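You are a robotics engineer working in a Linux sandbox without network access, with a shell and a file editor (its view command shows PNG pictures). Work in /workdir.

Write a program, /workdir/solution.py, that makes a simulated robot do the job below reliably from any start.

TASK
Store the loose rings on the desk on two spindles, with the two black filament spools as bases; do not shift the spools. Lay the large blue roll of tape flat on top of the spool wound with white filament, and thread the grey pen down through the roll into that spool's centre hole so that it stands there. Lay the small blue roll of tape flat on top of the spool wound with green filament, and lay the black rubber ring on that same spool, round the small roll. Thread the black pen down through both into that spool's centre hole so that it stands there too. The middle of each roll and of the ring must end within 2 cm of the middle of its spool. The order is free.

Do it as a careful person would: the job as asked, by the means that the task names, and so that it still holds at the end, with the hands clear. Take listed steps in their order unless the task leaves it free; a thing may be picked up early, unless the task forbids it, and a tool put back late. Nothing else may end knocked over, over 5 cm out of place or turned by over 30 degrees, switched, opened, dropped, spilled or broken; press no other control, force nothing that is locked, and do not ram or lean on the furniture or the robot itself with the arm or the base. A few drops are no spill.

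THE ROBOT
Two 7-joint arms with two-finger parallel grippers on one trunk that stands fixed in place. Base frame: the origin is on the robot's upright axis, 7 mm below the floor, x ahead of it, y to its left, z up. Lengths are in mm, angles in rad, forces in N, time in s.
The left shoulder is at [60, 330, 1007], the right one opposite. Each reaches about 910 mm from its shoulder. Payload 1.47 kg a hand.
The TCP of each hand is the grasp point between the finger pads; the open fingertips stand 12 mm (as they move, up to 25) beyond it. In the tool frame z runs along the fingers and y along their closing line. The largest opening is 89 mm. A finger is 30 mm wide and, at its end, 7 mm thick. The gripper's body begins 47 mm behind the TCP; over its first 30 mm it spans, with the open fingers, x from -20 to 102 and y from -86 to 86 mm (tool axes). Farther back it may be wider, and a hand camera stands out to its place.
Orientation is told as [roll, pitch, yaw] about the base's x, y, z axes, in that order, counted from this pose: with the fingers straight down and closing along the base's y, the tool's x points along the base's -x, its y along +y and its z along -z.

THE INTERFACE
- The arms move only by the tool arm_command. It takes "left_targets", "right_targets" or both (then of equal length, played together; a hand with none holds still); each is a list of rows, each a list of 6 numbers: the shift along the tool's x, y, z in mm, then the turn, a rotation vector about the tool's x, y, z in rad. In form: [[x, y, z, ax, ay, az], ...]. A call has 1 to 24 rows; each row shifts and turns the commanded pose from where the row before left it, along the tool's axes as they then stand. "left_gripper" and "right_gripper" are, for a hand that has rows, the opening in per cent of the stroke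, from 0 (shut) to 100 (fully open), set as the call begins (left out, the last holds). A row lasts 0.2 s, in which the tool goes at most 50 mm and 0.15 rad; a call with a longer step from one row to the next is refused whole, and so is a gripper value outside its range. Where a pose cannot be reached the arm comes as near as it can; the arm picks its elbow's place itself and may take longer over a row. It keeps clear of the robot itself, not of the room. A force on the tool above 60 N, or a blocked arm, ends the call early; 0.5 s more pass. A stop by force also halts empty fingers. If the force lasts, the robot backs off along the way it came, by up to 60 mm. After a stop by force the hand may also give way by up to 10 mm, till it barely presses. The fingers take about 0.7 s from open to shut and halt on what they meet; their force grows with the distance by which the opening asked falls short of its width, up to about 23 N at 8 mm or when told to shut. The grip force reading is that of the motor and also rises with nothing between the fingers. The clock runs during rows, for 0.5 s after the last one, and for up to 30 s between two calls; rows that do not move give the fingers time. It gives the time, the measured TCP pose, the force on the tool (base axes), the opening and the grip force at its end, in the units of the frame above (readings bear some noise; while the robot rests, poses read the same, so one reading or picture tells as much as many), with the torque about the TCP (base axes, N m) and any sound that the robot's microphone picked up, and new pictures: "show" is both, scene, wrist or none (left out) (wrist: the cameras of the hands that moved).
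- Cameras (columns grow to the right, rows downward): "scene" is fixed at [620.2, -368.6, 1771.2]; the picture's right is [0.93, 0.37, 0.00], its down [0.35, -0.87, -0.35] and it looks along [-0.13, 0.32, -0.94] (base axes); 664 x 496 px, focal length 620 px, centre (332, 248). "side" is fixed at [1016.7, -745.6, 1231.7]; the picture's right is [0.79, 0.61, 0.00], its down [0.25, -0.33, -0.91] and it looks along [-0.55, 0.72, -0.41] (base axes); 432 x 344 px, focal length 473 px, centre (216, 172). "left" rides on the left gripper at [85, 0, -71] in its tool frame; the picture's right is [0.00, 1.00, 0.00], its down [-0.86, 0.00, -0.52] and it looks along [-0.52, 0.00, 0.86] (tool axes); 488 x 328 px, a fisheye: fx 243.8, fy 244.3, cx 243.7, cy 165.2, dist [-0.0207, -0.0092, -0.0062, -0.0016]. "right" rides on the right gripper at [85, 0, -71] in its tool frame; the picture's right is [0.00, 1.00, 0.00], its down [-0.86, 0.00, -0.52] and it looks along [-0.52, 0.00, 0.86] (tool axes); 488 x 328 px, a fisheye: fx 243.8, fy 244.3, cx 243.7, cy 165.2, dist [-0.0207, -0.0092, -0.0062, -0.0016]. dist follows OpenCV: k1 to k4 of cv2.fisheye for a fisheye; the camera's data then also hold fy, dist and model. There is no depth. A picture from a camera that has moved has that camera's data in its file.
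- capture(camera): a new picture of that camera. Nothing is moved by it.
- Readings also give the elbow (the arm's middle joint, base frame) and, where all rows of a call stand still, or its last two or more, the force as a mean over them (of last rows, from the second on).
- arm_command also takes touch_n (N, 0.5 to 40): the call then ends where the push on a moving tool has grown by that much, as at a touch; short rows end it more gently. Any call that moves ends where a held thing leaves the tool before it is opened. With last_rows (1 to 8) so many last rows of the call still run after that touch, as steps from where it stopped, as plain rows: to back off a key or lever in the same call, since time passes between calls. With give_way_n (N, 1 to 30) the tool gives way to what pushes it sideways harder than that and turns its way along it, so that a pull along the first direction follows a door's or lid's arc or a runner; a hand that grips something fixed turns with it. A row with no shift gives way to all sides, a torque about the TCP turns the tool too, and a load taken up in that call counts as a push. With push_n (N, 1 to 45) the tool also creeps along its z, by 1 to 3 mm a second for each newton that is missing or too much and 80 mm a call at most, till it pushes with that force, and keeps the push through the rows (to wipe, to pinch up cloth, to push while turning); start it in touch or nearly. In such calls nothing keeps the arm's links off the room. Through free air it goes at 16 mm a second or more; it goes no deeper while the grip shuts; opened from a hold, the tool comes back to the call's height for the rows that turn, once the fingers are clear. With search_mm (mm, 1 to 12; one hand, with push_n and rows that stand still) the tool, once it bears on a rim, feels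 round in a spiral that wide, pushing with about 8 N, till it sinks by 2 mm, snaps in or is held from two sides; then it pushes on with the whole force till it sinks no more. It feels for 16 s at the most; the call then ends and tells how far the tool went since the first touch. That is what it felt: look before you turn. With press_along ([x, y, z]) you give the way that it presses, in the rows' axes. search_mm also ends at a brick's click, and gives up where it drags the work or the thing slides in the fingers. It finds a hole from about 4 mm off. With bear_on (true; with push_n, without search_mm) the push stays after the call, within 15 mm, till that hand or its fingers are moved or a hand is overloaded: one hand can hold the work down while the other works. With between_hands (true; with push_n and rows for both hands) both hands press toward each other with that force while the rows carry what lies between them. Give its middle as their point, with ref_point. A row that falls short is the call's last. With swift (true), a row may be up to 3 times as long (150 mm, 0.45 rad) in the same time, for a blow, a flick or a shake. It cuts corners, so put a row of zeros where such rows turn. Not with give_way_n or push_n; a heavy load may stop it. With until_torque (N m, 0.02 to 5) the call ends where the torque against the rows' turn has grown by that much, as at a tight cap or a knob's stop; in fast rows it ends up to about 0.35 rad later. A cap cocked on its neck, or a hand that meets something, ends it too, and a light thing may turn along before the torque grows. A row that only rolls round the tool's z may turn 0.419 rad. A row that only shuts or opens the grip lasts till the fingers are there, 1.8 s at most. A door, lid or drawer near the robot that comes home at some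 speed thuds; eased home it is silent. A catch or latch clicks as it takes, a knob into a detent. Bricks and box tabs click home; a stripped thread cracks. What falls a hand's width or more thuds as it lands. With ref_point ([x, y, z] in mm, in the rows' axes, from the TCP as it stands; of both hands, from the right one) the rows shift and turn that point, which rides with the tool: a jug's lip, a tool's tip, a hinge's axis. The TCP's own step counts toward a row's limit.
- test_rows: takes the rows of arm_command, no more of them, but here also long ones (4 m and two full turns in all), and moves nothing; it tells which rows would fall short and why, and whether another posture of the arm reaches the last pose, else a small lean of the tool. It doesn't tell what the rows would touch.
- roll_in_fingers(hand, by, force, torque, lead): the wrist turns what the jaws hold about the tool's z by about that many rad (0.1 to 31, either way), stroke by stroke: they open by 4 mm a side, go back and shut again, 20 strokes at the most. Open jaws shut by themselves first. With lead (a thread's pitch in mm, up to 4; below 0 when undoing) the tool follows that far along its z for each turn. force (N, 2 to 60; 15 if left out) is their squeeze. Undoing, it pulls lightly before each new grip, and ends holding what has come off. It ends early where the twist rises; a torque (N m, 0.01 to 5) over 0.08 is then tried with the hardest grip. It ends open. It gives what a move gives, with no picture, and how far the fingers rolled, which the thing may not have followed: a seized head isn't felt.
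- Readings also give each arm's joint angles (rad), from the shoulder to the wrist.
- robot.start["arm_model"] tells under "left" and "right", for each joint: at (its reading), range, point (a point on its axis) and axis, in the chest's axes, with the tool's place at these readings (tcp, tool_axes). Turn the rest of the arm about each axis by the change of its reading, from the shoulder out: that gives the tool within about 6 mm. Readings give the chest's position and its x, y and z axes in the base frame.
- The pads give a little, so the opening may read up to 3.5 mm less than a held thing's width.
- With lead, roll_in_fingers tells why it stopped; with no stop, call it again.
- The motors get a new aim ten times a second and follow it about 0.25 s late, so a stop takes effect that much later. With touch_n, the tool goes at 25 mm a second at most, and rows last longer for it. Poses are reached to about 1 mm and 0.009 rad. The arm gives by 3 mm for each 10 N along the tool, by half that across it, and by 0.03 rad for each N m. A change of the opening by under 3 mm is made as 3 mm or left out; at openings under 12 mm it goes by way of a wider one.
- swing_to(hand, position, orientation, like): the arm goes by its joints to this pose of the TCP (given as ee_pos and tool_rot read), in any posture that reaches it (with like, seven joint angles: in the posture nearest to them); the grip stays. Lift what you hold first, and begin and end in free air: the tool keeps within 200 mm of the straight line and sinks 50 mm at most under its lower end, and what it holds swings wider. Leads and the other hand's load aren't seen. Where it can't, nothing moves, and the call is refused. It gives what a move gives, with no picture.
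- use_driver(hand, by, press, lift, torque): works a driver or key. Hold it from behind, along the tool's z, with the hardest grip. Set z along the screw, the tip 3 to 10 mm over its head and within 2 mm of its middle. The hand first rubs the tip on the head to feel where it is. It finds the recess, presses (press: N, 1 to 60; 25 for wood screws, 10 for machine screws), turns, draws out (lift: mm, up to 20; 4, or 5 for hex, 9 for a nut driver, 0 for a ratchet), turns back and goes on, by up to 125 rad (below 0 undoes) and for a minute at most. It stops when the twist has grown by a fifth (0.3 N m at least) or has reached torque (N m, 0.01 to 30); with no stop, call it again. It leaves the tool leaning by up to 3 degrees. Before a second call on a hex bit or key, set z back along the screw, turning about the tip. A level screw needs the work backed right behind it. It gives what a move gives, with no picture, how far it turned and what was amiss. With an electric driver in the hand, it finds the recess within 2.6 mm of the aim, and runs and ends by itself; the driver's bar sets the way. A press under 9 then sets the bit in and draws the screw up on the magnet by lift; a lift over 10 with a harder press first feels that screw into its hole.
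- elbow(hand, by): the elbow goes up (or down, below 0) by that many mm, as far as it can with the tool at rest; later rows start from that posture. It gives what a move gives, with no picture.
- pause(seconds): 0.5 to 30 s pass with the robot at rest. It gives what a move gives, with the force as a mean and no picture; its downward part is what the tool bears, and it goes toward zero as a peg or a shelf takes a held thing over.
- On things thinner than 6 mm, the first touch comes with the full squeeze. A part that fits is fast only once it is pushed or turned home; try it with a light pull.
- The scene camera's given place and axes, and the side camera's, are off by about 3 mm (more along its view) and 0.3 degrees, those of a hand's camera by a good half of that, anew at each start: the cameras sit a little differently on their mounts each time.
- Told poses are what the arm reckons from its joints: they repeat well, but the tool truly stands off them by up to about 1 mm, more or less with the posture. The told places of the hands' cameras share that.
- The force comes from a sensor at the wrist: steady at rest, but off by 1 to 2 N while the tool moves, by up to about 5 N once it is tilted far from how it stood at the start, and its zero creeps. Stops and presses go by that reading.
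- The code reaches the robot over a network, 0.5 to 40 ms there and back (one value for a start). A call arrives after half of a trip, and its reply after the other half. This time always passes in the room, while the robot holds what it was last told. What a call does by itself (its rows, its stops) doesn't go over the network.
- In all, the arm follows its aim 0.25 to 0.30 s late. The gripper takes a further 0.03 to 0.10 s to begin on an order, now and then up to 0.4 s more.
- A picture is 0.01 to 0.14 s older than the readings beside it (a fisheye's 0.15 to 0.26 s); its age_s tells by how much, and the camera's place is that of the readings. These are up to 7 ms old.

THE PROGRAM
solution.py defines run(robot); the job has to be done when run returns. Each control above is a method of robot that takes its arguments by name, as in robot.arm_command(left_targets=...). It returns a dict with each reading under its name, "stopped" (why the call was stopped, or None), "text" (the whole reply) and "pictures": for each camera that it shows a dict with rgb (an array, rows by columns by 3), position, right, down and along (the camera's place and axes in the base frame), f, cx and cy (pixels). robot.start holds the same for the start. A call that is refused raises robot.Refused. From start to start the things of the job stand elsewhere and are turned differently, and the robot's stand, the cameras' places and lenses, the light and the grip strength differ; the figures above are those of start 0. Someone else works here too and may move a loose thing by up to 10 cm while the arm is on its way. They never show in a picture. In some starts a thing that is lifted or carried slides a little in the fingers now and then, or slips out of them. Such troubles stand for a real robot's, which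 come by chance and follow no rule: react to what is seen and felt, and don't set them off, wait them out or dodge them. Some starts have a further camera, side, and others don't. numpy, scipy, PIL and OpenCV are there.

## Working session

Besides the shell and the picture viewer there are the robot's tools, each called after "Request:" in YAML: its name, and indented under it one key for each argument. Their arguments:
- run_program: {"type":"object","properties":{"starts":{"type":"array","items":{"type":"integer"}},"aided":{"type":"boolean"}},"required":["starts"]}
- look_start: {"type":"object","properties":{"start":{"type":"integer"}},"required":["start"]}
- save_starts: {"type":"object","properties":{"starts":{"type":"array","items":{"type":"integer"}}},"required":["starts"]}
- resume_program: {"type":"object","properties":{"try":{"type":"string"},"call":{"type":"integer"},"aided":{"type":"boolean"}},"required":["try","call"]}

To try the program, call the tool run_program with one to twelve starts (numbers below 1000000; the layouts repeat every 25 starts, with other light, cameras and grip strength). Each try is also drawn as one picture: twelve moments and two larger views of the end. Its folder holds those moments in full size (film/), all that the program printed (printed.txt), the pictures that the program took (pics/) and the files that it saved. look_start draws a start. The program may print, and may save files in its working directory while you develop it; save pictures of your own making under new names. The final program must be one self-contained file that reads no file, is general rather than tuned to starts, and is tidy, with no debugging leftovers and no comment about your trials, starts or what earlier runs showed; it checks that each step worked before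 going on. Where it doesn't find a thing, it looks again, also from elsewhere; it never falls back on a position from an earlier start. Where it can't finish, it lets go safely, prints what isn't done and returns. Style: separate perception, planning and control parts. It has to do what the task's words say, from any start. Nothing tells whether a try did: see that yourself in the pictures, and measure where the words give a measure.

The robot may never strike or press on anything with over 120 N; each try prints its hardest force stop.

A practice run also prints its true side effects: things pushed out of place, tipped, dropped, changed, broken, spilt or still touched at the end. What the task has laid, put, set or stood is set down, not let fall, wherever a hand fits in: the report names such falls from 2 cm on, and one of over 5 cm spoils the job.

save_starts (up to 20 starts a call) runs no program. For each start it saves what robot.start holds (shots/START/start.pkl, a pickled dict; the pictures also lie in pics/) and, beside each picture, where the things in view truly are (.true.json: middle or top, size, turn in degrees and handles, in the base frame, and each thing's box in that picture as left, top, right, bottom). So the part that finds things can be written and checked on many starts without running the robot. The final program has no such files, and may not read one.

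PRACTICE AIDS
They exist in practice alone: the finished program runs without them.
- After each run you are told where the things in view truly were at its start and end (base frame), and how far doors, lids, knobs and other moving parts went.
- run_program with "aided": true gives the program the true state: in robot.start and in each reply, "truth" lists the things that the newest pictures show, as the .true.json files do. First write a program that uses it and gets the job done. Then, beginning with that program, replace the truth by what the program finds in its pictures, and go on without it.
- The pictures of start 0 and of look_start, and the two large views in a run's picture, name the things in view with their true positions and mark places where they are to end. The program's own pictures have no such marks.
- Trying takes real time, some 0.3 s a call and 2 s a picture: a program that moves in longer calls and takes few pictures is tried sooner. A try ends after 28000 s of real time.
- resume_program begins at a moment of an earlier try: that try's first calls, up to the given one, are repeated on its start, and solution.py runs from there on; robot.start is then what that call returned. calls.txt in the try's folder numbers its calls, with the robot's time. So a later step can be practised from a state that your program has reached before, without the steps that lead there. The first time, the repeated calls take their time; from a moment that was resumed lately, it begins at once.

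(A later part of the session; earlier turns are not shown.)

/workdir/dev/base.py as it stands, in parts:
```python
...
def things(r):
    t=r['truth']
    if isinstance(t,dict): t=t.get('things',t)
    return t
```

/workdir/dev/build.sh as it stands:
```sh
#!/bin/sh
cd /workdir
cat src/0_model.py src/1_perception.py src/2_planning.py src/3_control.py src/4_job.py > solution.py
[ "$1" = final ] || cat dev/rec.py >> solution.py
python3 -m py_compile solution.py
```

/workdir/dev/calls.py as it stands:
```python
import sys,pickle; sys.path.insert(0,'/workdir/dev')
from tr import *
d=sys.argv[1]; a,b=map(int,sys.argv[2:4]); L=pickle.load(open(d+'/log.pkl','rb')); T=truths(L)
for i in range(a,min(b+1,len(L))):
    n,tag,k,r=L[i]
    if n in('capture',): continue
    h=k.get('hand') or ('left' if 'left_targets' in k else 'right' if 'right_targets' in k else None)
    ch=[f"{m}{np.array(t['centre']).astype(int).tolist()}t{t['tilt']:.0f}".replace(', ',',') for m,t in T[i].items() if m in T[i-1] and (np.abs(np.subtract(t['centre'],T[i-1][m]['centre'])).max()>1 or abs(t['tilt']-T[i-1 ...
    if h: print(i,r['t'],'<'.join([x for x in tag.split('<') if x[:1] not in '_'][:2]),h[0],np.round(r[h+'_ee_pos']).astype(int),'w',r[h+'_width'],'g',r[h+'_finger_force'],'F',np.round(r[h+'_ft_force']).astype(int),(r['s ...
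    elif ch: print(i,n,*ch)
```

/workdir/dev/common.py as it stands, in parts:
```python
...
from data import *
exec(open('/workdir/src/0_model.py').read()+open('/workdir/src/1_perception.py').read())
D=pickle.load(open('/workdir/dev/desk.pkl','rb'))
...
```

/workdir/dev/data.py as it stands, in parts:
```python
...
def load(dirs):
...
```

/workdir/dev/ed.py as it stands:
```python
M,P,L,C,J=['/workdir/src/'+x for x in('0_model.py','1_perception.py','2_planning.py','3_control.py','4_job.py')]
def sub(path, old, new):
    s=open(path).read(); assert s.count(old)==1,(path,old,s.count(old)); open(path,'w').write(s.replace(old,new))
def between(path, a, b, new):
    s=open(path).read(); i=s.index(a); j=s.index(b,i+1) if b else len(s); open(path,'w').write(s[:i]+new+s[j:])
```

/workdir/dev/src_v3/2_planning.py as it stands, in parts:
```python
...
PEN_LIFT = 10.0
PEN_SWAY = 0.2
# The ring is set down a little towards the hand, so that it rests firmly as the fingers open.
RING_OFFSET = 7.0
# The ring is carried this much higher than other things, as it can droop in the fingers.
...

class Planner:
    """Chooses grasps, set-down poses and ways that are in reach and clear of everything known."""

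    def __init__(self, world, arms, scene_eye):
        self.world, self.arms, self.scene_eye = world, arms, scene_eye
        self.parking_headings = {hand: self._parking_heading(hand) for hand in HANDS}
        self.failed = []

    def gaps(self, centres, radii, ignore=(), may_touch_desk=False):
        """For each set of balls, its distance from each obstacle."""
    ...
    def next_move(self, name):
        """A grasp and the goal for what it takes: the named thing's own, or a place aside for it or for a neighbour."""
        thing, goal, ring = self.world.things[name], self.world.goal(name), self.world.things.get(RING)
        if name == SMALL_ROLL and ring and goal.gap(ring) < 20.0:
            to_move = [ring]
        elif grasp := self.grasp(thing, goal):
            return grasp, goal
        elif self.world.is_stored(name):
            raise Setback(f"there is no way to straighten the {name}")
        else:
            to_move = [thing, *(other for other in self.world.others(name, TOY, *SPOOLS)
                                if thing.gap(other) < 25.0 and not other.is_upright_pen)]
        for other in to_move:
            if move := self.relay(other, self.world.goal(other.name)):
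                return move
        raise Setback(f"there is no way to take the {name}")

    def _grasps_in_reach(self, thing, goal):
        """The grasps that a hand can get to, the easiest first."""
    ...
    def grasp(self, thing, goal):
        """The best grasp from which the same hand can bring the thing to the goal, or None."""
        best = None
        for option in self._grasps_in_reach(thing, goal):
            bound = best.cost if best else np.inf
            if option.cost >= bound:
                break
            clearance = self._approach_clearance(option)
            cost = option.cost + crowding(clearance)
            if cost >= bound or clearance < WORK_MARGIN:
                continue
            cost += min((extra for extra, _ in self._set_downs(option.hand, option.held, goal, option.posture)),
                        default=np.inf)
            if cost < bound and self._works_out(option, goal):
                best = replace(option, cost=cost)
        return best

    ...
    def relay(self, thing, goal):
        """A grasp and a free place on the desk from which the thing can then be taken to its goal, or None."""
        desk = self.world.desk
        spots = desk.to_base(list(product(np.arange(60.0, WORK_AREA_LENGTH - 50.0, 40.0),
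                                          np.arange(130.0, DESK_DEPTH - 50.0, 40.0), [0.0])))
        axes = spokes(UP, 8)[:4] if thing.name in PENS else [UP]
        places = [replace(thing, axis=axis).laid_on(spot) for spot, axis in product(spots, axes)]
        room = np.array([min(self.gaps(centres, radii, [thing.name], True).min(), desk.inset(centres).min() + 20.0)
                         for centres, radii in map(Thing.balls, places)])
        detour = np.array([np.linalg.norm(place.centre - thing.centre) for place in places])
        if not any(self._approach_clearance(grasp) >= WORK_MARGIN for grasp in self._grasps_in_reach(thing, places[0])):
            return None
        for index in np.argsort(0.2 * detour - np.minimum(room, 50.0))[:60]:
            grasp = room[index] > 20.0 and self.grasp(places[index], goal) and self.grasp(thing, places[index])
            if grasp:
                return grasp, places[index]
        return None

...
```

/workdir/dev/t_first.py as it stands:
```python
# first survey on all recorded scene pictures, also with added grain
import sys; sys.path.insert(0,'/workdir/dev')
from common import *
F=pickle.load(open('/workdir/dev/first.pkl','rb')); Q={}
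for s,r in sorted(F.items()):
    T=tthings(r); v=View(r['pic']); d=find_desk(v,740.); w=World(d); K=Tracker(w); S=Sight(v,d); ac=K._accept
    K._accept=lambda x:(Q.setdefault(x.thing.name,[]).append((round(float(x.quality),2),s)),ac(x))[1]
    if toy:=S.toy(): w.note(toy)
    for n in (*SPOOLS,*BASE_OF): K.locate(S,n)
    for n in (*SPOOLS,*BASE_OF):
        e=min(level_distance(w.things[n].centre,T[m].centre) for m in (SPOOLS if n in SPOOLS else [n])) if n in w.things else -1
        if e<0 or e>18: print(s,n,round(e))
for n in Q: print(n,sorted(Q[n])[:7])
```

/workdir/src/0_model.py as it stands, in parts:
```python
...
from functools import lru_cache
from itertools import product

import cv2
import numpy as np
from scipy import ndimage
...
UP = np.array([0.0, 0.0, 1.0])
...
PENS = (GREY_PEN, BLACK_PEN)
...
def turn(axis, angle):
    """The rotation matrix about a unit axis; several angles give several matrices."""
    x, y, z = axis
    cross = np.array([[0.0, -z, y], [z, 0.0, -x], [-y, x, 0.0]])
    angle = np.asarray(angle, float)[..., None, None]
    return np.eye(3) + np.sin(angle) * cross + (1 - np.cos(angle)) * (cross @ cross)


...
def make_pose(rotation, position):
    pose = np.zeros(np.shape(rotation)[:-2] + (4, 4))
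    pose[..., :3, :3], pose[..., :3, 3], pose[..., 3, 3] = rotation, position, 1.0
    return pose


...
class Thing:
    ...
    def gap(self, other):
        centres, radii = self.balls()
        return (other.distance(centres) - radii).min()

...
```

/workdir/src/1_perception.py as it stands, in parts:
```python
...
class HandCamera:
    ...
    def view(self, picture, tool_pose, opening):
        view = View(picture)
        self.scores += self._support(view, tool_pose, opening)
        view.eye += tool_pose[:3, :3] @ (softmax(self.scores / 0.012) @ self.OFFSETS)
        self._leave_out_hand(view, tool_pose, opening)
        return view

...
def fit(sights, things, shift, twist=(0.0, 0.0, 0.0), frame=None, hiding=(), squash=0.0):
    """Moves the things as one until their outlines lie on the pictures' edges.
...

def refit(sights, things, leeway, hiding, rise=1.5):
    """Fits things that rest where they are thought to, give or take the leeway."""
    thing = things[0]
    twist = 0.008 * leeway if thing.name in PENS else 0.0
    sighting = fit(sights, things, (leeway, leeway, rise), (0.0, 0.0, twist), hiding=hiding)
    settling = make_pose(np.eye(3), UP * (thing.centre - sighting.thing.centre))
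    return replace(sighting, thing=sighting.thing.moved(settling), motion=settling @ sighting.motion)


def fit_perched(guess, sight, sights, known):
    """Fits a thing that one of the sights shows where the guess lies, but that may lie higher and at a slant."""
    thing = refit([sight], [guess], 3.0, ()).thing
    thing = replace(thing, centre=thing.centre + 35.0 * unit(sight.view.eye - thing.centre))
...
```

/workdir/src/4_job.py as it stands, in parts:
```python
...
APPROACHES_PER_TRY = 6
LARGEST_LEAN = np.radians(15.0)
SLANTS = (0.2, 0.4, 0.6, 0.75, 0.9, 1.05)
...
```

View /tmp/m.png

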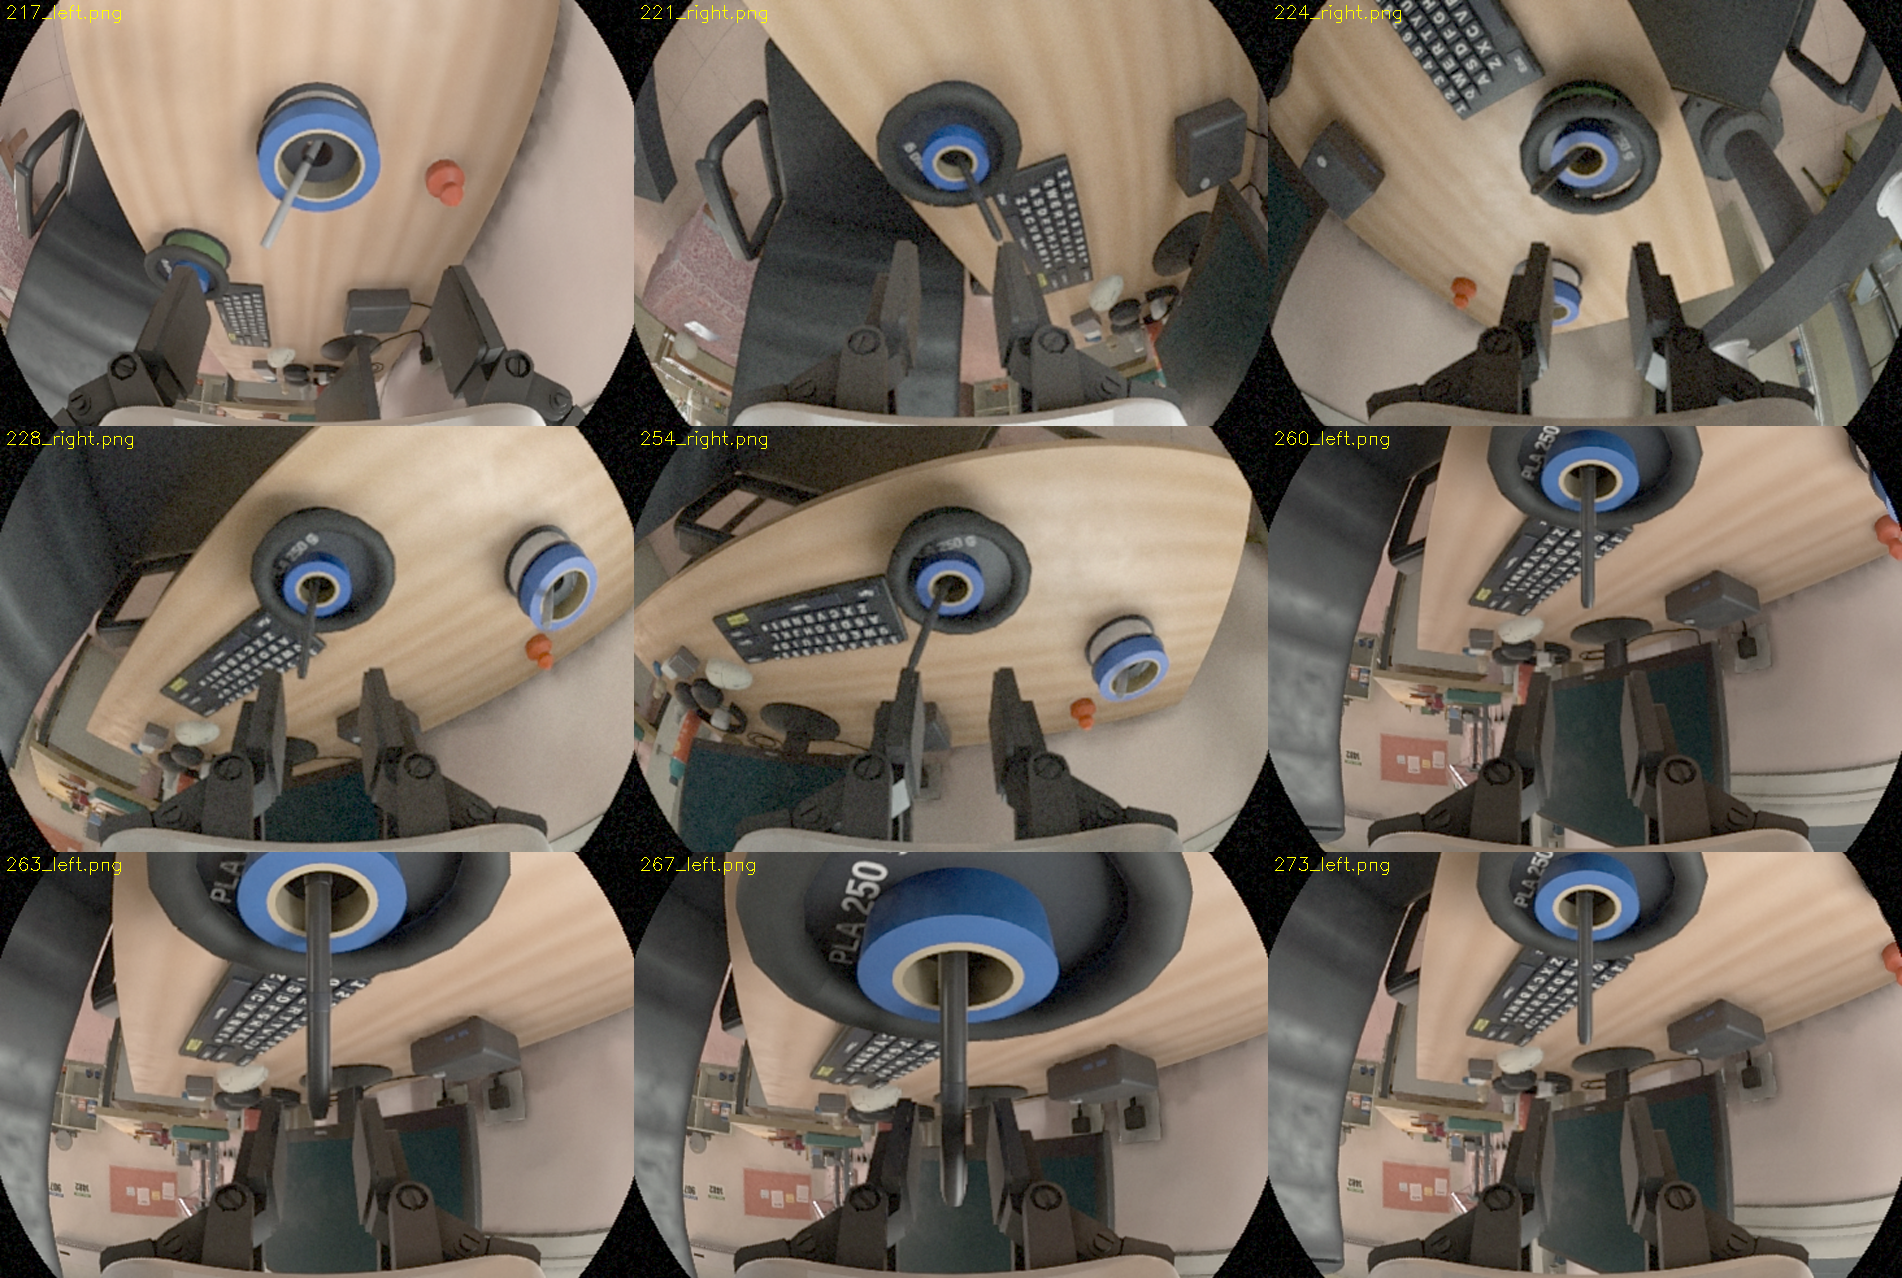

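```bash
cd /workdir && python - <<'E'
exec(open('dev/ed.py').read())
sub(M,'''from itertools import product

''','''from itertools import product
from time import process_time

''')
between(P,'def refit(sights','    settling = make_pose','''def refit(sights, things, leeway, hiding, rise=1.5):
    """Fits things that rest where they are thought to, give or take the leeway.

    One sight alone does not tell how far away an upright pen is, so it only shifts that sideways.
    """
    thing = things[0]
    ahead, leftward, _ = thing.centre - sights[0].view.eye
    frame = make_pose(turn(UP, np.arctan2(leftward, ahead)), thing.centre)
    depth = 0.0 if thing.is_upright_pen and len(sights) == 1 else leeway
    twist = 0.008 * leeway if thing.name in PENS else 0.0
    sighting = fit(sights, things, (depth, leeway, rise), (0.0, 0.0, twist), frame, hiding)
''')
sub(L,'''PEN_SWAY = 0.2
''','''PEN_SWAY = 0.2
GRASP_SEARCH_SECONDS, RELAY_SEARCH_SECONDS = 12.0, 30.0
''')
sub(L,'''class Planner:
''','''def for_at_most(seconds, options):
    """Goes through the options until so much computing time is spent."""
    deadline = process_time() + seconds
    return takewhile(lambda _: process_time() < deadline, options)


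class Planner:
''')
sub(M,'from itertools import product\n','from itertools import product, takewhile\n')
sub(L,'''        for option in self._grasps_in_reach(thing, goal):
''','''        for option in for_at_most(GRASP_SEARCH_SECONDS, self._grasps_in_reach(thing, goal)):
''')
sub(L,'''        for index in np.argsort(0.2 * detour - np.minimum(room, 50.0))[:60]:
''','''        for index in for_at_most(RELAY_SEARCH_SECONDS, np.argsort(0.2 * detour - np.minimum(room, 50.0))):
''')
sub(L,'''                                if thing.gap(other) < 25.0 and not other.is_upright_pen)]''','''                                if thing.gap(other) < 25.0 and not (thing.is_upright_pen or other.is_upright_pen))]''')
E
awk 'length>120' src/*; grep -h " relay \| next_move " runs/027_start56/trace.txt runs/031_start130/trace.txt runs/028_start60/trace.txt | awk '{t=$NF; sub("s","",t); if (t+0>20) print}' | cut -c1-200; echo; awk '$1>=205 && $1<=250' runs/031_start130/trace.txt | grep -i "black pen" | cut -c1-190 | head -24
```

```text
468   relay [grey pen[653.6, -61.0, 848.5]ax[0.02, 0.67, 0.74] grey pen[616.6, 74.1, 803.3]] -> None 302.3s
468   relay [rubber ring[660.6, -128.8, 782.9] rubber ring[666.4, -125.3, 782.9]] -> None 191.3s
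468   relay [small roll[666.2, -123.2, 782.8] small roll[666.4, -125.3, 782.8]] -> None 138.9s
468  next_move [grey pen] -> SETBACK there is no way to take the grey pen 690.3s
217   relay [black pen[601.3, -408.5, 745.5]ax[0.27, -0.96, 0.0] black pen[579.4, -332.7, 810.9]] -> None 417.7s
217  next_move [black pen] -> SETBACK there is no way to take the black pen 429.5s
245   relay [black pen[593.0, -372.3, 807.6]ax[0.18, -0.38, 0.91] black pen[579.4, -332.7, 810.9]] -> None 372.9s
245  next_move [black pen] -> [G(right cost7.4 lean28 o72 [578.0, -334.0, 812.0]) small roll[467.7, -224.8, 750.4]] 467.9s
249   relay [black pen[593.0, -372.3, 807.6]ax[0.18, -0.38, 0.91] black pen[579.4, -332.7, 810.9]] -> None 380.5s
249  next_move [black pen] -> [G(right cost6.2 lean20 o72 [580.0, -337.0, 811.0]) small roll[694.0, -229.5, 750.4]] 470.3s
491   relay [black pen[892.5, -102.2, 751.5]ax[-1.0, -0.01, 0.0] black pen[716.6, -100.5, 816.9]] -> None 39.6s
491  next_move [black pen] -> SETBACK there is no way to take the black pen 40.8s
509   relay [small roll[715.0, -102.3, 796.4] small roll[716.6, -100.5, 796.4]] -> None 151.5s
509   relay [rubber ring[715.9, -100.9, 796.5] rubber ring[716.6, -100.5, 796.5]] -> None 6101.9s
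509  next_move [black pen] -> SETBACK there is no way to take the black pen 6253.8s

205    _accept [<black pen[583.5, -348.0, 805.9]ax[0.11, -0.42, 0.9] v0.76 e0.57 c0.99>] -> True 0.0s
205   locate [black pen] -> True 0.0s
205   confirm_neighbours [black pen] -> None 0.0s
205   adjusted [G(right cost0.6 lean-19 o28 [585.0, -352.0, 858.0]) black pen[579.4, -332.7, 810.9]] -> G(right cost0.6 lean-19 o28 [585.0, -353.0, 858.0]) 0.0s
208    _accept [<black pen[585.0, -352.1, 805.9]ax[0.1, -0.42, 0.9] v0.80 e0.56 c0.99>] -> True 0.0s
208   confirm [black pen] -> True 0.0s
212    _accept [<black pen[586.2, -355.0, 805.9]ax[0.12, -0.42, 0.9] v0.74 e0.51 c0.94>] -> True 0.0s
212   confirm [black pen] -> True 0.0s
213  pick_up [G(right cost0.6 lean-19 o28 [585.0, -352.0, 858.0]) black pen[579.4, -332.7, 810.9]] -> False 0.3s
213  next_move [black pen] -> [G(right cost0.3 lean-19 o28 [588.0, -360.0, 858.0]) black pen[579.4, -332.7, 810.9]] 0.2s
217    _accept [<black pen[601.3, -408.5, 745.5]ax[0.27, -0.96, 0.0] v0.48 e0.76 c1.00>] -> True 0.0s
217   locate [black pen] -> True 0.8s
217   confirm_neighbours [black pen] -> None 0.0s
217   adjusted [G(right cost0.3 lean-19 o28 [588.0, -360.0, 858.0]) black pen[579.4, -332.7, 810.9]] -> None 0.0s
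217  pick_up [G(right cost0.3 lean-19 o28 [588.0, -360.0, 858.0]) black pen[579.4, -332.7, 810.9]] -> False 0.9s
217   relay [black pen[601.3, -408.5, 745.5]ax[0.27, -0.96, 0.0] black pen[579.4, -332.7, 810.9]] -> None 417.7s
217  next_move [black pen] -> SETBACK there is no way to take the black pen 429.5s
217 store [black pen] -> SETBACK there is no way to take the black pen 431.0s
232   _accept [<black pen[583.9, -421.3, 745.5]ax[0.34, -0.94, 0.0] v0.61 e0.25 c0.83>] -> False 0.0s
232  locate [black pen] -> False 0.7s
241    _spindle_sightings [[] black pen] -> [<black pen[582.6, -347.9, 807.6]ax[0.21, -0.37, 0.91] v2.24 e0.61 c0.98>] 2.0s
241    _accept [<black pen[582.6, -347.9, 807.6]ax[0.21, -0.37, 0.91] v2.24 e0.61 c0.98>] -> True 0.0s
241   pinpoint [[] black pen] -> True 10.6s
241  look_for [black pen] -> True 10.8s
```

```bash
cd /workdir && cat src/0_model.py src/1_perception.py src/2_planning.py src/3_control.py src/4_job.py dev/lean.py dev/rec.py > solution.py && python -m py_compile solution.py; OMP_NUM_THREADS=1 python dev/t_first.py
```

```text
57 black pen -1
79 black pen -1
79 grey pen 238
white spool [(0.97, 5), (0.98, 11), (0.98, 80), (0.98, 112), (0.99, 4), (0.99, 30), (0.99, 56)]
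green spool [(0.88, 80), (0.95, 89), (0.95, 112), (0.96, 5), (0.96, 59), (0.97, 11), (0.97, 12)]
small roll [(1.0, 0), (1.0, 1), (1.0, 2), (1.0, 3), (1.0, 4), (1.0, 5), (1.0, 6)]
rubber ring [(0.98, 4), (1.0, 0), (1.0, 1), (1.0, 2), (1.0, 3), (1.0, 5), (1.0, 6)]
large roll [(0.95, 4), (0.98, 28), (0.98, 30), (0.99, 5), (0.99, 35), (1.0, 0), (1.0, 1)]
black pen [(0.81, 32), (0.85, 27), (0.86, 2), (0.87, 89), (0.88, 13), (0.89, 7), (0.9, 14)]
grey pen [(0.86, 10), (0.86, 27), (0.87, 61), (0.88, 30), (0.89, 4), (0.89, 78), (0.9, 89)]
```

Request:
run_program:
  starts: [212,137,130,101,213,222]
  aided: true

```text
start 212: the program ran to its end; ended at 424 s after 269 calls; force stops 0; side effects: none; picture: runs/053_start212/film.png
truly, at the start (base frame, mm): masking tape middle [737.0, 252.0, 750.0], turned 12.0 degrees; filament spool middle [654.0, 59.0, 757.0], turned 34.0 degrees; pen middle [419.0, 39.0, 742.0], turned -103.0 degrees; insulating tape middle [552.0, 199.0, 747.0], turned 82.0 degrees; filament spool middle [665.0, -230.0, 757.0], turned 138.0 degrees; ball stand middle [813.0, -42.0, 747.0], turned 34.0 degrees; pen middle [531.0, -86.0, 742.0], turned 2.0 degrees; keyboard esc key middle [744.0, -296.0, 752.0], slid to -0.0 (shut 0.0, open 3.0); keyboard letter z key middle [767.0, -292.0, 752.0], slid to -0.0 (shut 0.0, open 3.0); keyboard letter a key middle [777.0, -273.0, 752.0], slid to -0.0 (shut 0.0, open 3.0); keyboard letter q key middle [788.0, -256.0, 752.0], slid to -0.0 (shut 0.0, open 3.0); keyboard one key middle [798.0, -237.0, 752.0], slid to -0.0 (shut 0.0, open 3.0); keyboard letter x key middle [780.0, -306.0, 752.0], slid to -0.0 (shut 0.0, open 3.0); keyboard letter s key middle [790.0, -288.0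, 752.0], slid to -0.0 (shut 0.0, open 3.0); keyboard letter w key middle [801.0, -271.0, 752.0], slid to -0.0 (shut 0.0, open 3.0); keyboard two key middle [810.0, -252.0, 752.0], slid to -0.0 (shut 0.0, open 3.0)
truly, at the end (base frame, mm): masking tape middle [651.0, 60.0, 790.0], turned -8.0 degrees; filament spool middle [653.0, 59.0, 757.0], turned 34.0 degrees; pen middle [654.0, 59.0, 807.0], turned 129.0 degrees; insulating tape middle [665.0, -230.0, 787.0], turned 38.0 degrees; filament spool middle [665.0, -230.0, 757.0], turned 138.0 degrees; ball stand middle [657.0, -225.0, 787.0], turned -91.0 degrees; pen middle [663.0, -228.0, 807.0], turned -111.0 degrees; flannel shirt middle [418.0, 672.0, 1437.0], turned -46.0 degrees
truly, parts that move: keyboard esc key slides from 0 (shut) to 3 (open) mm: -0 at the start, -0 to -0 on the way, -0 at the end; keyboard letter z key slides from 0 (shut) to 3 (open) mm: -0 at the start, -0 to -0 on the way, -0 at the end; keyboard letter a key slides from 0 (shut) to 3 (open) mm: -0 at the start, -0 to -0 on the way, -0 at the end; keyboard letter q key slides from 0 (shut) to 3 (open) mm: -0 at the start, -0 to -0 on the way, -0 at the end; keyboard one key slides from 0 (shut) to 3 (open) mm: -0 at the start, -0 to -0 on the way, -0 at the end; keyboard letter x key slides from 0 (shut) to 3 (open) mm: -0 at the start, -0 to -0 on the way, -0 at the end; keyboard letter s key slides from 0 (shut) to 3 (open) mm: -0 at the start, -0 to -0 on the way, -0 at the end; keyboard letter w key slides from 0 (shut) to 3 (open) mm: -0 at the start, -0 to -0 on the way, -0 at the end

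start 137: the program ran to its end; ended at 601 s after 372 calls; force stops 0; side effects: none; picture: runs/053_start137/film.png
truly, at the start (base frame, mm): masking tape middle [737.0, 252.0, 750.0], turned 12.0 degrees; filament spool middle [654.0, 59.0, 757.0], turned 34.0 degrees; pen middle [419.0, 39.0, 742.0], turned -103.0 degrees; insulating tape middle [552.0, 199.0, 747.0], turned 82.0 degrees; filament spool middle [665.0, -230.0, 757.0], turned 138.0 degrees; ball stand middle [813.0, -42.0, 747.0], turned 34.0 degrees; pen middle [531.0, -86.0, 742.0], turned 2.0 degrees; flannel shirt middle [418.0, 672.0, 1437.0], turned -46.0 degrees; keyboard esc key middle [744.0, -296.0, 752.0], slid to -0.0 (shut 0.0, open 3.0); keyboard letter z key middle [767.0, -292.0, 752.0], slid to -0.0 (shut 0.0, open 3.0); keyboard letter a key middle [777.0, -273.0, 752.0], slid to -0.0 (shut 0.0, open 3.0); keyboard letter q key middle [788.0, -256.0, 752.0], slid to -0.0 (shut 0.0, open 3.0); checked shirt middle [223.0, 887.0, 1416.0], turned -46.0 degrees; keyboard one key middle [798.0, -237.0, 752.0], slid to -0.0 (shut 0.0, open 3.0)
truly, at the end (base frame, mm): masking tape middle [652.0, 59.0, 790.0], turned -3.0 degrees; filament spool middle [654.0, 59.0, 757.0], turned 34.0 degrees; pen middle [652.0, 58.0, 807.0], turned -13.0 degrees; insulating tape middle [664.0, -230.0, 787.0], turned 38.0 degrees; filament spool middle [664.0, -230.0, 757.0], turned 138.0 degrees; ball stand middle [670.0, -225.0, 787.0], turned -74.0 degrees; pen middle [663.0, -227.0, 807.0], turned -166.0 degrees; flannel shirt middle [418.0, 672.0, 1437.0], turned -46.0 degrees
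truly, parts that move: keyboard esc key slides from 0 (shut) to 3 (open) mm: -0 at the start, -0 to -0 on the way, -0 at the end; keyboard letter z key slides from 0 (shut) to 3 (open) mm: -0 at the start, -0 to -0 on the way, -0 at the end; keyboard letter a key slides from 0 (shut) to 3 (open) mm: -0 at the start, -0 to -0 on the way, -0 at the end; keyboard letter q key slides from 0 (shut) to 3 (open) mm: -0 at the start, -0 to -0 on the way, -0 at the end; keyboard one key slides from 0 (shut) to 3 (open) mm: -0 at the start, -0 to -0 on the way, -0 at the end; keyboard two key slides from 0 (shut) to 3 (open) mm: -0 at the start, -0 to -0 on the way, -0 at the end; keyboard letter w key slides from 0 (shut) to 3 (open) mm: -0 at the start, -0 to -0 on the way, -0 at the end; keyboard letter s key slides from 0 (shut) to 3 (open) mm: -0 at the start, -0 to -0 on the way, -0 at the end
Setback: the grey pen is not seen where it was set down.
Setback: the black pen is no longer where it was.
Setback: the black pen is no longer where it was.

start 130: the program ran to its end; ended at 458 s after 304 calls; force stops 0; side effects: none; picture: runs/053_start130/film.png
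truly, at the start (base frame, mm): masking tape middle [588.0, 158.0, 753.0], turned -114.0 degrees; filament spool middle [586.0, -67.0, 761.0], turned -46.0 degrees; pen middle [383.0, -64.0, 745.0], turned 170.0 degrees; insulating tape middle [459.0, 64.0, 750.0], turned 142.0 degrees; filament spool middle [581.0, -334.0, 761.0], turned -27.0 degrees; ball stand middle [786.0, -87.0, 751.0], turned 42.0 degrees; pen middle [514.0, -161.0, 745.0], turned 107.0 degrees; rubber stress toy middle [754.0, 47.0, 767.0], turned -46.0 degrees
truly, at the end (base frame, mm): masking tape middle [584.0, -66.0, 793.0], turned -136.0 degrees; filament spool middle [586.0, -67.0, 761.0], turned -46.0 degrees; pen middle [583.0, -61.0, 811.0], turned 110.0 degrees; insulating tape middle [582.0, -332.0, 790.0], turned 102.0 degrees; filament spool middle [581.0, -334.0, 761.0], turned -27.0 degrees; ball stand middle [573.0, -333.0, 791.0], turned 27.0 degrees; pen middle [588.0, -319.0, 810.0], turned -120.0 degrees; flannel shirt middle [368.0, 587.0, 1440.0], turned -46.0 degrees
truly, parts that move: keyboard one key slides from 0 (shut) to 3 (open) mm: -0 at the start, -0 to -0 on the way, -0 at the end; keyboard letter q key slides from 0 (shut) to 3 (open) mm: -0 at the start, -0 to -0 on the way, -0 at the end; keyboard esc key slides from 0 (shut) to 3 (open) mm: -0 at the start, -0 to -0 on the way, -0 at the end; keyboard letter a key slides from 0 (shut) to 3 (open) mm: -0 at the start, -0 to -0 on the way, -0 at the end; keyboard two key slides from 0 (shut) to 3 (open) mm: -0 at the start, -0 to -0 on the way, -0 at the end; keyboard letter z key slides from 0 (shut) to 3 (open) mm: -0 at the start, -0 to -0 on the way, -0 at the end; keyboard letter w key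 slides from 0 (shut) to 3 (open) mm: -0 at the start, -0 to -0 on the way, -0 at the end; keyboard letter x key slides from 0 (shut) to 3 (open) mm: -0 at the start, -0 to -0 on the way, -0 at the end

start 101: the program ran to its end; ended at 402 s after 271 calls; force stops 0; side effects: none; picture: runs/053_start101/film.png
truly, at the start (base frame, mm): masking tape middle [299.0, 668.0, 756.0], turned 85.0 degrees; filament spool middle [489.0, 411.0, 764.0], turned -168.0 degrees; pen middle [352.0, 308.0, 748.0], turned 118.0 degrees; insulating tape middle [306.0, 540.0, 753.0], turned -99.0 degrees; filament spool middle [649.0, 394.0, 764.0], turned 1.0 degrees; ball stand middle [646.0, 604.0, 754.0], turned 1.0 degrees; pen middle [566.0, 291.0, 748.0], turned -171.0 degrees; rubber stress toy middle [510.0, 662.0, 770.0], turned 1.0 degrees
truly, at the end (base frame, mm): masking tape middle [490.0, 413.0, 796.0], turned 60.0 degrees; filament spool middle [489.0, 411.0, 764.0], turned -168.0 degrees; pen middle [490.0, 411.0, 814.0], turned -142.0 degrees; insulating tape middle [651.0, 394.0, 793.0], turned -134.0 degrees; filament spool middle [649.0, 394.0, 764.0], turned 1.0 degrees; ball stand middle [642.0, 392.0, 794.0], turned -14.0 degrees; pen middle [650.0, 391.0, 814.0], turned 113.0 degrees; flannel shirt middle [-147.0, 752.0, 1443.0], turned 0.0 degrees
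truly, parts that move: keyboard one key slides from 0 (shut) to 3 (open) mm: -0 at the start, -0 to -0 on the way, -0 at the end; keyboard letter q key slides from 0 (shut) to 3 (open) mm: -0 at the start, -0 to -0 on the way, -0 at the end; keyboard letter a key slides from 0 (shut) to 3 (open) mm: -0 at the start, -0 to -0 on the way, -0 at the end; keyboard esc key slides from 0 (shut) to 3 (open) mm: -0 at the start, -0 to -0 on the way, -0 at the end; keyboard two key slides from 0 (shut) to 3 (open) mm: -0 at the start, -0 to -0 on the way, -0 at the end; keyboard letter z key slides from 0 (shut) to 3 (open) mm: -0 at the start, -0 to -0 on the way, -0 at the end; keyboard letter w key slides from 0 (shut) to 3 (open) mm: -0 at the start, -0 to -0 on the way, -0 at the end; keyboard letter s key slides from 0 (shut) to 3 (open) mm: -0 at the start, -0 to -0 on the way, -0 at the end
Setback: the right arm did not get through: it fell short.

start 213: the program ran to its end; ended at 471 s after 299 calls; force stops 0; side effects: none; picture: runs/053_start213/film.png
truly, at the start (base frame, mm): masking tape middle [634.0, 30.0, 756.0], turned -92.0 degrees; filament spool middle [513.0, -133.0, 763.0], turned 137.0 degrees; pen middle [519.0, 77.0, 748.0], turned -151.0 degrees; insulating tape middle [375.0, -76.0, 753.0], turned -32.0 degrees; filament spool middle [644.0, -322.0, 763.0], turned 87.0 degrees; ball stand middle [792.0, -194.0, 753.0], turned 52.0 degrees; pen middle [447.0, -243.0, 748.0], turned -78.0 degrees; rubber stress toy middle [787.0, -6.0, 769.0], turned -49.0 degrees; keyboard esc key middle [710.0, -430.0, 758.0], slid to -0.0 (shut 0.0, open 3.0); keyboard letter z key middle [734.0, -427.0, 758.0], slid to -0.0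 (shut 0.0, open 3.0); keyboard letter a key middle [744.0, -409.0, 758.0], slid to -0.0 (shut 0.0, open 3.0)
truly, at the end (base frame, mm): masking tape middle [513.0, -132.0, 796.0], turned -107.0 degrees; filament spool middle [513.0, -133.0, 763.0], turned 137.0 degrees; pen middle [513.0, -133.0, 813.0], turned 176.0 degrees; insulating tape middle [644.0, -322.0, 793.0], turned -66.0 degrees; filament spool middle [646.0, -323.0, 763.0], turned 87.0 degrees; ball stand middle [637.0, -327.0, 793.0], turned 58.0 degrees; pen middle [629.0, -321.0, 813.0], turned -179.0 degrees; flannel shirt middle [427.0, 552.0, 1443.0], turned -49.0 degrees
truly, parts that move: keyboard esc key slides from 0 (shut) to 3 (open) mm: -0 at the start, -0 to -0 on the way, -0 at the end; keyboard letter z key slides from 0 (shut) to 3 (open) mm: -0 at the start, -0 to -0 on the way, -0 at the end; keyboard letter a key slides from 0 (shut) to 3 (open) mm: -0 at the start, -0 to -0 on the way, -0 at the end; keyboard one key slides from 0 (shut) to 3 (open) mm: -0 at the start, -0 to -0 on the way, -0 at the end; keyboard letter q key slides from 0 (shut) to 3 (open) mm: -0 at the start, -0 to -0 on the way, -0 at the end; keyboard two key slides from 0 (shut) to 3 (open) mm: -0 at the start, -0 to -0 on the way, -0 at the end; keyboard letter s key slides from 0 (shut) to 3 (open) mm: -0 at the start, -0 to -0 on the way, -0 at the end; keyboard letter x key slides from 0 (shut) to 3 (open) mm: -0 at the start, -0 to -0 on the way, -0 at the end
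Setback: there is no way to straighten the black pen.

start 222: the program ran to its end; ended at 518 s after 330 calls; force stops 0; side effects: none; picture: runs/053_start222/film.png
truly, at the start (base frame, mm): masking tape middle [564.0, 364.0, 745.0], turned -38.0 degrees; filament spool middle [549.0, 68.0, 753.0], turned -58.0 degrees; pen middle [322.0, 1.0, 737.0], turned -46.0 degrees; insulating tape middle [381.0, 121.0, 742.0], turned -51.0 degrees; filament spool middle [638.0, -150.0, 753.0], turned -115.0 degrees; ball stand middle [815.0, 104.0, 743.0], turned -38.0 degrees; pen middle [441.0, -113.0, 737.0], turned 21.0 degrees; keyboard esc key middle [713.0, -242.0, 748.0], slid to -0.0 (shut 0.0, open 3.0); keyboard letter z key middle [736.0, -235.0, 748.0], slid to -0.0 (shut 0.0, open 3.0); keyboard letter a key middle [743.0, -215.0, 748.0], slid to -0.0 (shut 0.0, open 3.0); keyboard letter x key middle [750.0, -248.0, 748.0], slid to -0.0 (shut 0.0, open 3.0); keyboard letter q key middle [751.0, -197.0, 748.0], slid to -0.0 (shut 0.0, open 3.0); keyboard letter s key middle [757.0, -228.0, 748.0], slid to -0.0 (shut 0.0, open 3.0); keyboard one key middle [758.0, -177.0, 748.0], slid to -0.0 (shut 0.0, open 3.0); keyboard letter w key middle [766.0, -210.0, 748.0], slid to -0.0 (shut 0.0, open 3.0); keyboard letter c key middle [765.0, -261.0, 748.0], slid to -0.0 (shut 0.0, open 3.0)
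truly, at the end (base frame, mm): masking tape middle [548.0, 66.0, 785.0], turned -66.0 degrees; filament spool middle [549.0, 68.0, 753.0], turned -58.0 degrees; pen middle [549.0, 69.0, 803.0], turned -23.0 degrees; insulating tape middle [636.0, -148.0, 782.0], turned -87.0 degrees; filament spool middle [638.0, -150.0, 753.0], turned -115.0 degrees; ball stand middle [633.0, -140.0, 783.0], turned -102.0 degrees; pen middle [635.0, -146.0, 803.0], turned -1.0 degrees; flannel shirt middle [256.0, 671.0, 1432.0], turned -38.0 degrees
truly, parts that move: keyboard esc key slides from 0 (shut) to 3 (open) mm: -0 at the start, -0 to -0 on the way, -0 at the end; keyboard letter z key slides from 0 (shut) to 3 (open) mm: -0 at the start, -0 to -0 on the way, -0 at the end; keyboard letter a key slides from 0 (shut) to 3 (open) mm: -0 at the start, -0 to -0 on the way, -0 at the end; keyboard letter x key slides from 0 (shut) to 3 (open) mm: -0 at the start, -0 to -0 on the way, -0 at the end; keyboard letter q key slides from 0 (shut) to 3 (open) mm: -0 at the start, -0 to -0 on the way, -0 at the end; keyboard letter s key slides from 0 (shut) to 3 (open) mm: -0 at the start, -0 to -0 on the way, -0 at the end; keyboard one key slides from 0 (shut) to 3 (open) mm: -0 at the start, -0 to -0 on the way, -0 at the end; keyboard letter w key slides from 0 (shut) to 3 (open) mm: -0 at the start, -0 to -0 on the way, -0 at the end
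Setback: the grey pen is not seen where it was set down.
```

```bash
cd /workdir; export OMP_NUM_THREADS=1; sed 's#/workdir/src/#/workdir/dev/src_v3/#g' dev/common.py > /tmp/common3.py; sed "s#from common import#sys.path.insert(0,'/tmp'); from common3 import#; s#for s,r in sorted(F.items()):#for s,r in [(s,F[s]) for s in (57,79)]:#" dev/t_first.py > /tmp/tf.py; python /tmp/tf.py | head -3; for s in 130 213; do echo "== $s"; awk '$1>=120' runs/053_start$s/trace.txt | grep "black pen" | grep -v "finds_h\|_spindle\|confirm\|locate\|measure_lean\|adjusted" | cut -c1-170; python dev/calls.py runs/053_start$s 120 400 | grep "black pen\|green spool" | cut -c1-190; done; echo == 101; grep -n "fell short" runs/053_start101/trace.txt | cut -c1-200
```

```text
57 black pen -1
79 black pen -1
79 grey pen 238
== 130
121    _accept [<black pen[513.5, -161.1, 745.4]ax[0.28, -0.96, 0.0] v1.00 e1.00 c1.00> 0.60] -> True 0.0s
123  pick_up [G(right cost2.7 lean22 o28 [525.0, -203.0, 770.0]) black pen[580.8, -332.0, 810.7]] -> True 0.8s
127  seat [black pen[29.1, 0.0, 38.5]ax[-0.93, 0.0, -0.37]] -> black pen[29.1, 0.0, 38.5]ax[-0.93, 0.0, -0.37] 0.0s
141  put_down [black pen[580.8, -332.0, 810.7]] -> None 0.7s
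141 store [black pen] -> None 2.1s
199   _accept [<black pen[586.6, -321.4, 808.2]ax[0.15, 0.19, 0.97] v2.15 e0.55 c0.99>] -> True 0.0s
251   _accept [<black pen[586.6, -321.4, 808.2]ax[0.14, 0.2, 0.97] v0.68 e0.58 c0.98> 0.60] -> True 0.0s
303   _accept [<black pen[587.1, -318.8, 809.6]ax[0.14, 0.19, 0.97] v2.14 e0.54 c0.99>] -> True 0.0s
124 168.9 glide<carry r [ 525 -200  782] w 10.4 g 18.6 F [0 0 0]  black pen[514,-161,756]t0
125 172.5 glide<carry r [ 451 -146  868] w 10.4 g 18.4 F [0 0 1]  black pen[464,-167,827]t90
128 175.2 glide<carry r [ 450 -145  932] w 10.4 g 19.3 F [0 0 0]  black pen[463,-167,891]t90
129 177.7 glide<carry r [ 569 -311  931] w 10.4 g 19.0 F [0 0 1]  black pen[582,-333,891]t90
133 185.6 feel<lower r [ 568 -310  859] w 10.4 g 18.8 F [0 0 1]  black pen[581,-332,818]t90
134 186.3 feel<lower r [ 568 -310  855] w 10.4 g 19.2 F [0 0 1]  black pen[581,-332,815]t90
135 188.2 feel<lower r [ 568 -310  852] w 10.4 g 18.9 F [0 0 1] row 7 : the force on the tool changed by a black pen[581,-332,811]t90
136 189.4 glide<put_down r [ 576 -298  851] w 10.4 g 18.5 F [0 0 0]  black pen[586,-324,811]t93
137 190.9 set_opening<put_down r [ 576 -299  850] w 88.9 g 0.1 F [0 0 0]  black pen[588,-319,810]t96
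== 213
128  put_down [black pen[642.7, -320.6, 813.8]] -> None 0.6s
128 store [black pen] -> None 1.9s
178   _accept [<black pen[630.1, -321.3, 812.6]ax[-0.25, -0.0, 0.97] v2.06 e0.62 c1.00>] -> True 0.0s
228   _accept [<black pen[630.2, -321.7, 812.4]ax[-0.26, 0.01, 0.96] v2.10 e0.60 c0.99>] -> True 0.0s
228  next_move [black pen] -> SETBACK there is no way to straighten the black pen 0.1s
228 store [black pen] -> SETBACK there is no way to straighten the black pen 0.1s
248   _accept [<black pen[629.7, -321.8, 812.7]ax[-0.24, -0.01, 0.97] v2.07 e0.59 c0.99>] -> True 0.0s
298   _accept [<black pen[629.6, -322.4, 812.7]ax[-0.24, 0.01, 0.97] v0.71 e0.66 c1.00> 0.60] -> True 0.0s
120 169.0 feel<lower r [ 630 -300  870] w 10.3 g 5.1 F [-1  0  0]  black pen[643,-321,822]t90
121 169.7 feel<lower r [ 630 -300  868] w 10.3 g 5.3 F [0 0 0]  black pen[643,-321,820]t90
122 172.2 feel<lower r [ 631 -299  861] w 10.3 g 5.9 F [0 0 0] row 10 : the force on the tool changed by  black pen[644,-320,813]t90
123 173.4 glide<put_down r [ 616 -297  859] w 10.3 g 5.4 F [0 0 0]  black pen[634,-319,814]t94
124 174.9 set_opening<put_down r [ 617 -297  859] w 88.8 g 0.1 F [0 0 0]  black pen[629,-321,813]t95
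== 101
162:198  put_down [grey pen[490.0, 410.7, 813.8]] -> SETBACK the right arm did not get through: it fell short 0.3s
163:198 store [grey pen] -> SETBACK the right arm did not get through: it fell short 3.7s
```

```bash
cd /workdir && python - <<'E'
import pickle
L=pickle.load(open('runs/053_start101/log.pkl','rb')); print(L[198][1])
E
sed -i 's/^LARGEST_LEAN = np.radians(15.0)/LARGEST_LEAN = np.radians(19.0)/' src/4_job.py; dev/build.sh final; awk 'length>120' solution.py; diff dev/final_v3.py solution.py; cp solution.py dev/final_v4.py; rm -rf dev/src_v4; cp -r src dev/src_v4
```

```text
_command<_play<glide<_askew<put_down<store<run
9c9,10
< from itertools import product
---
> from itertools import product, takewhile
> from time import process_time
15a17
> from scipy.special import softmax
475a478,479
>     # The offsets from its told place, in the tool frame, that the camera may have.
>     OFFSETS = 0.6 * np.array(list(product(range(-12, 13), repeat=3)))
478c482
<         self.offsets = []
---
>         self.scores = -0.001 * (self.OFFSETS ** 2).sum(1)
482,486c486,487
<         offset, support = self._offset(view, tool_pose, opening)
<         if support > 0.38:
<             self.offsets.append(offset)
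<         if self.offsets:
<             view.eye += tool_pose[:3, :3] @ np.median(self.offsets, 0)
---
>         self.scores += self._support(view, tool_pose, opening)
>         view.eye += tool_pose[:3, :3] @ (softmax(self.scores / 0.012) @ self.OFFSETS)
490,491c491,492
<     def _offset(self, view, tool_pose, opening):
<         """The camera's offset from its told place, in the tool frame, and how well the picture bears it out."""
---
>     def _support(self, view, tool_pose, opening):
>         """How well a picture bears out each of the offsets."""
496,501c497
<         best = np.zeros(3)
<         for step in (1.2, 0.3):
<             trials = best + step * np.array(list(product(range(-5, 6), repeat=3)))
<             support = view.edge_support(points - (trials @ tool_pose[:3, :3].T)[:, None], normals, step > 1).mean(1)
<             best = trials[np.argmax(support - 0.0005 * (trials ** 2).sum(1))]
<         return best, support.max()
---
>         return view.edge_support(points - (self.OFFSETS @ tool_pose[:3, :3].T)[:, None], normals).mean(1)
644c640,643
<     """Fits things that rest where they are thought to, give or take the leeway."""
---
>     """Fits things that rest where they are thought to, give or take the leeway.
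> 
>     One sight alone does not tell how far away an upright pen is, so it only shifts that sideways.
>     """
645a645,647
>     ahead, leftward, _ = thing.centre - sights[0].view.eye
>     frame = make_pose(turn(UP, np.arctan2(leftward, ahead)), thing.centre)
>     depth = 0.0 if thing.is_upright_pen and len(sights) == 1 else leeway
647c649
<     sighting = fit(sights, things, (leeway, leeway, rise), (0.0, 0.0, twist), hiding=hiding)
---
>     sighting = fit(sights, things, (depth, leeway, rise), (0.0, 0.0, twist), frame, hiding)
992a995
> GRASP_SEARCH_SECONDS, RELAY_SEARCH_SECONDS = 12.0, 30.0
1216a1220,1225
> def for_at_most(seconds, options):
>     """Goes through the options until so much computing time is spent."""
>     deadline = process_time() + seconds
>     return takewhile(lambda _: process_time() < deadline, options)
> 
> 
1334c1343
<                                 if thing.gap(other) < 25.0 and not other.is_upright_pen)]
---
>                                 if thing.gap(other) < 25.0 and not (thing.is_upright_pen or other.is_upright_pen))]
1359c1368
<         for option in self._grasps_in_reach(thing, goal):
---
>         for option in for_at_most(GRASP_SEARCH_SECONDS, self._grasps_in_reach(thing, goal)):
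1396c1405
<         for index in np.argsort(0.2 * detour - np.minimum(room, 50.0))[:60]:
---
>         for index in for_at_most(RELAY_SEARCH_SECONDS, np.argsort(0.2 * detour - np.minimum(room, 50.0))):
1602c1611
< LARGEST_LEAN = np.radians(30.0)
---
> LARGEST_LEAN = np.radians(19.0)
1603a1613,1614
> # How far off the desk's height may be when the last touch bore it out, and otherwise.
> DESK_FELT, DESK_UNSURE = 6.0, 13.0
1617c1628
<         self.round = 0
---
>         self.round, self.desk_leeway = 0, DESK_UNSURE
1799c1810
<         desk = self.world.desk
---
>         desk, leeway = self.world.desk, self.desk_leeway
1802,1803c1813,1814
<         touched = (arm.feel(shifted(grasp.pose, UP * 5.0), 5.0, 4.0)
<                    or arm.feel(shifted(grasp.pose, -UP * 9.0 * probing), 1.0, 2.0))
---
>         touched = (arm.feel(shifted(grasp.pose, UP * leeway), 5.0, 4.0)
>                    or arm.feel(shifted(grasp.pose, -UP * (leeway + 3.0) * probing), 1.0, 2.0))
1805c1816,1818
<         if rise > 6.0:
---
>         if probing:
>             self.desk_leeway = DESK_FELT if touched and rise <= leeway else DESK_UNSURE
>         if rise > (leeway if probing else DESK_FELT):
```

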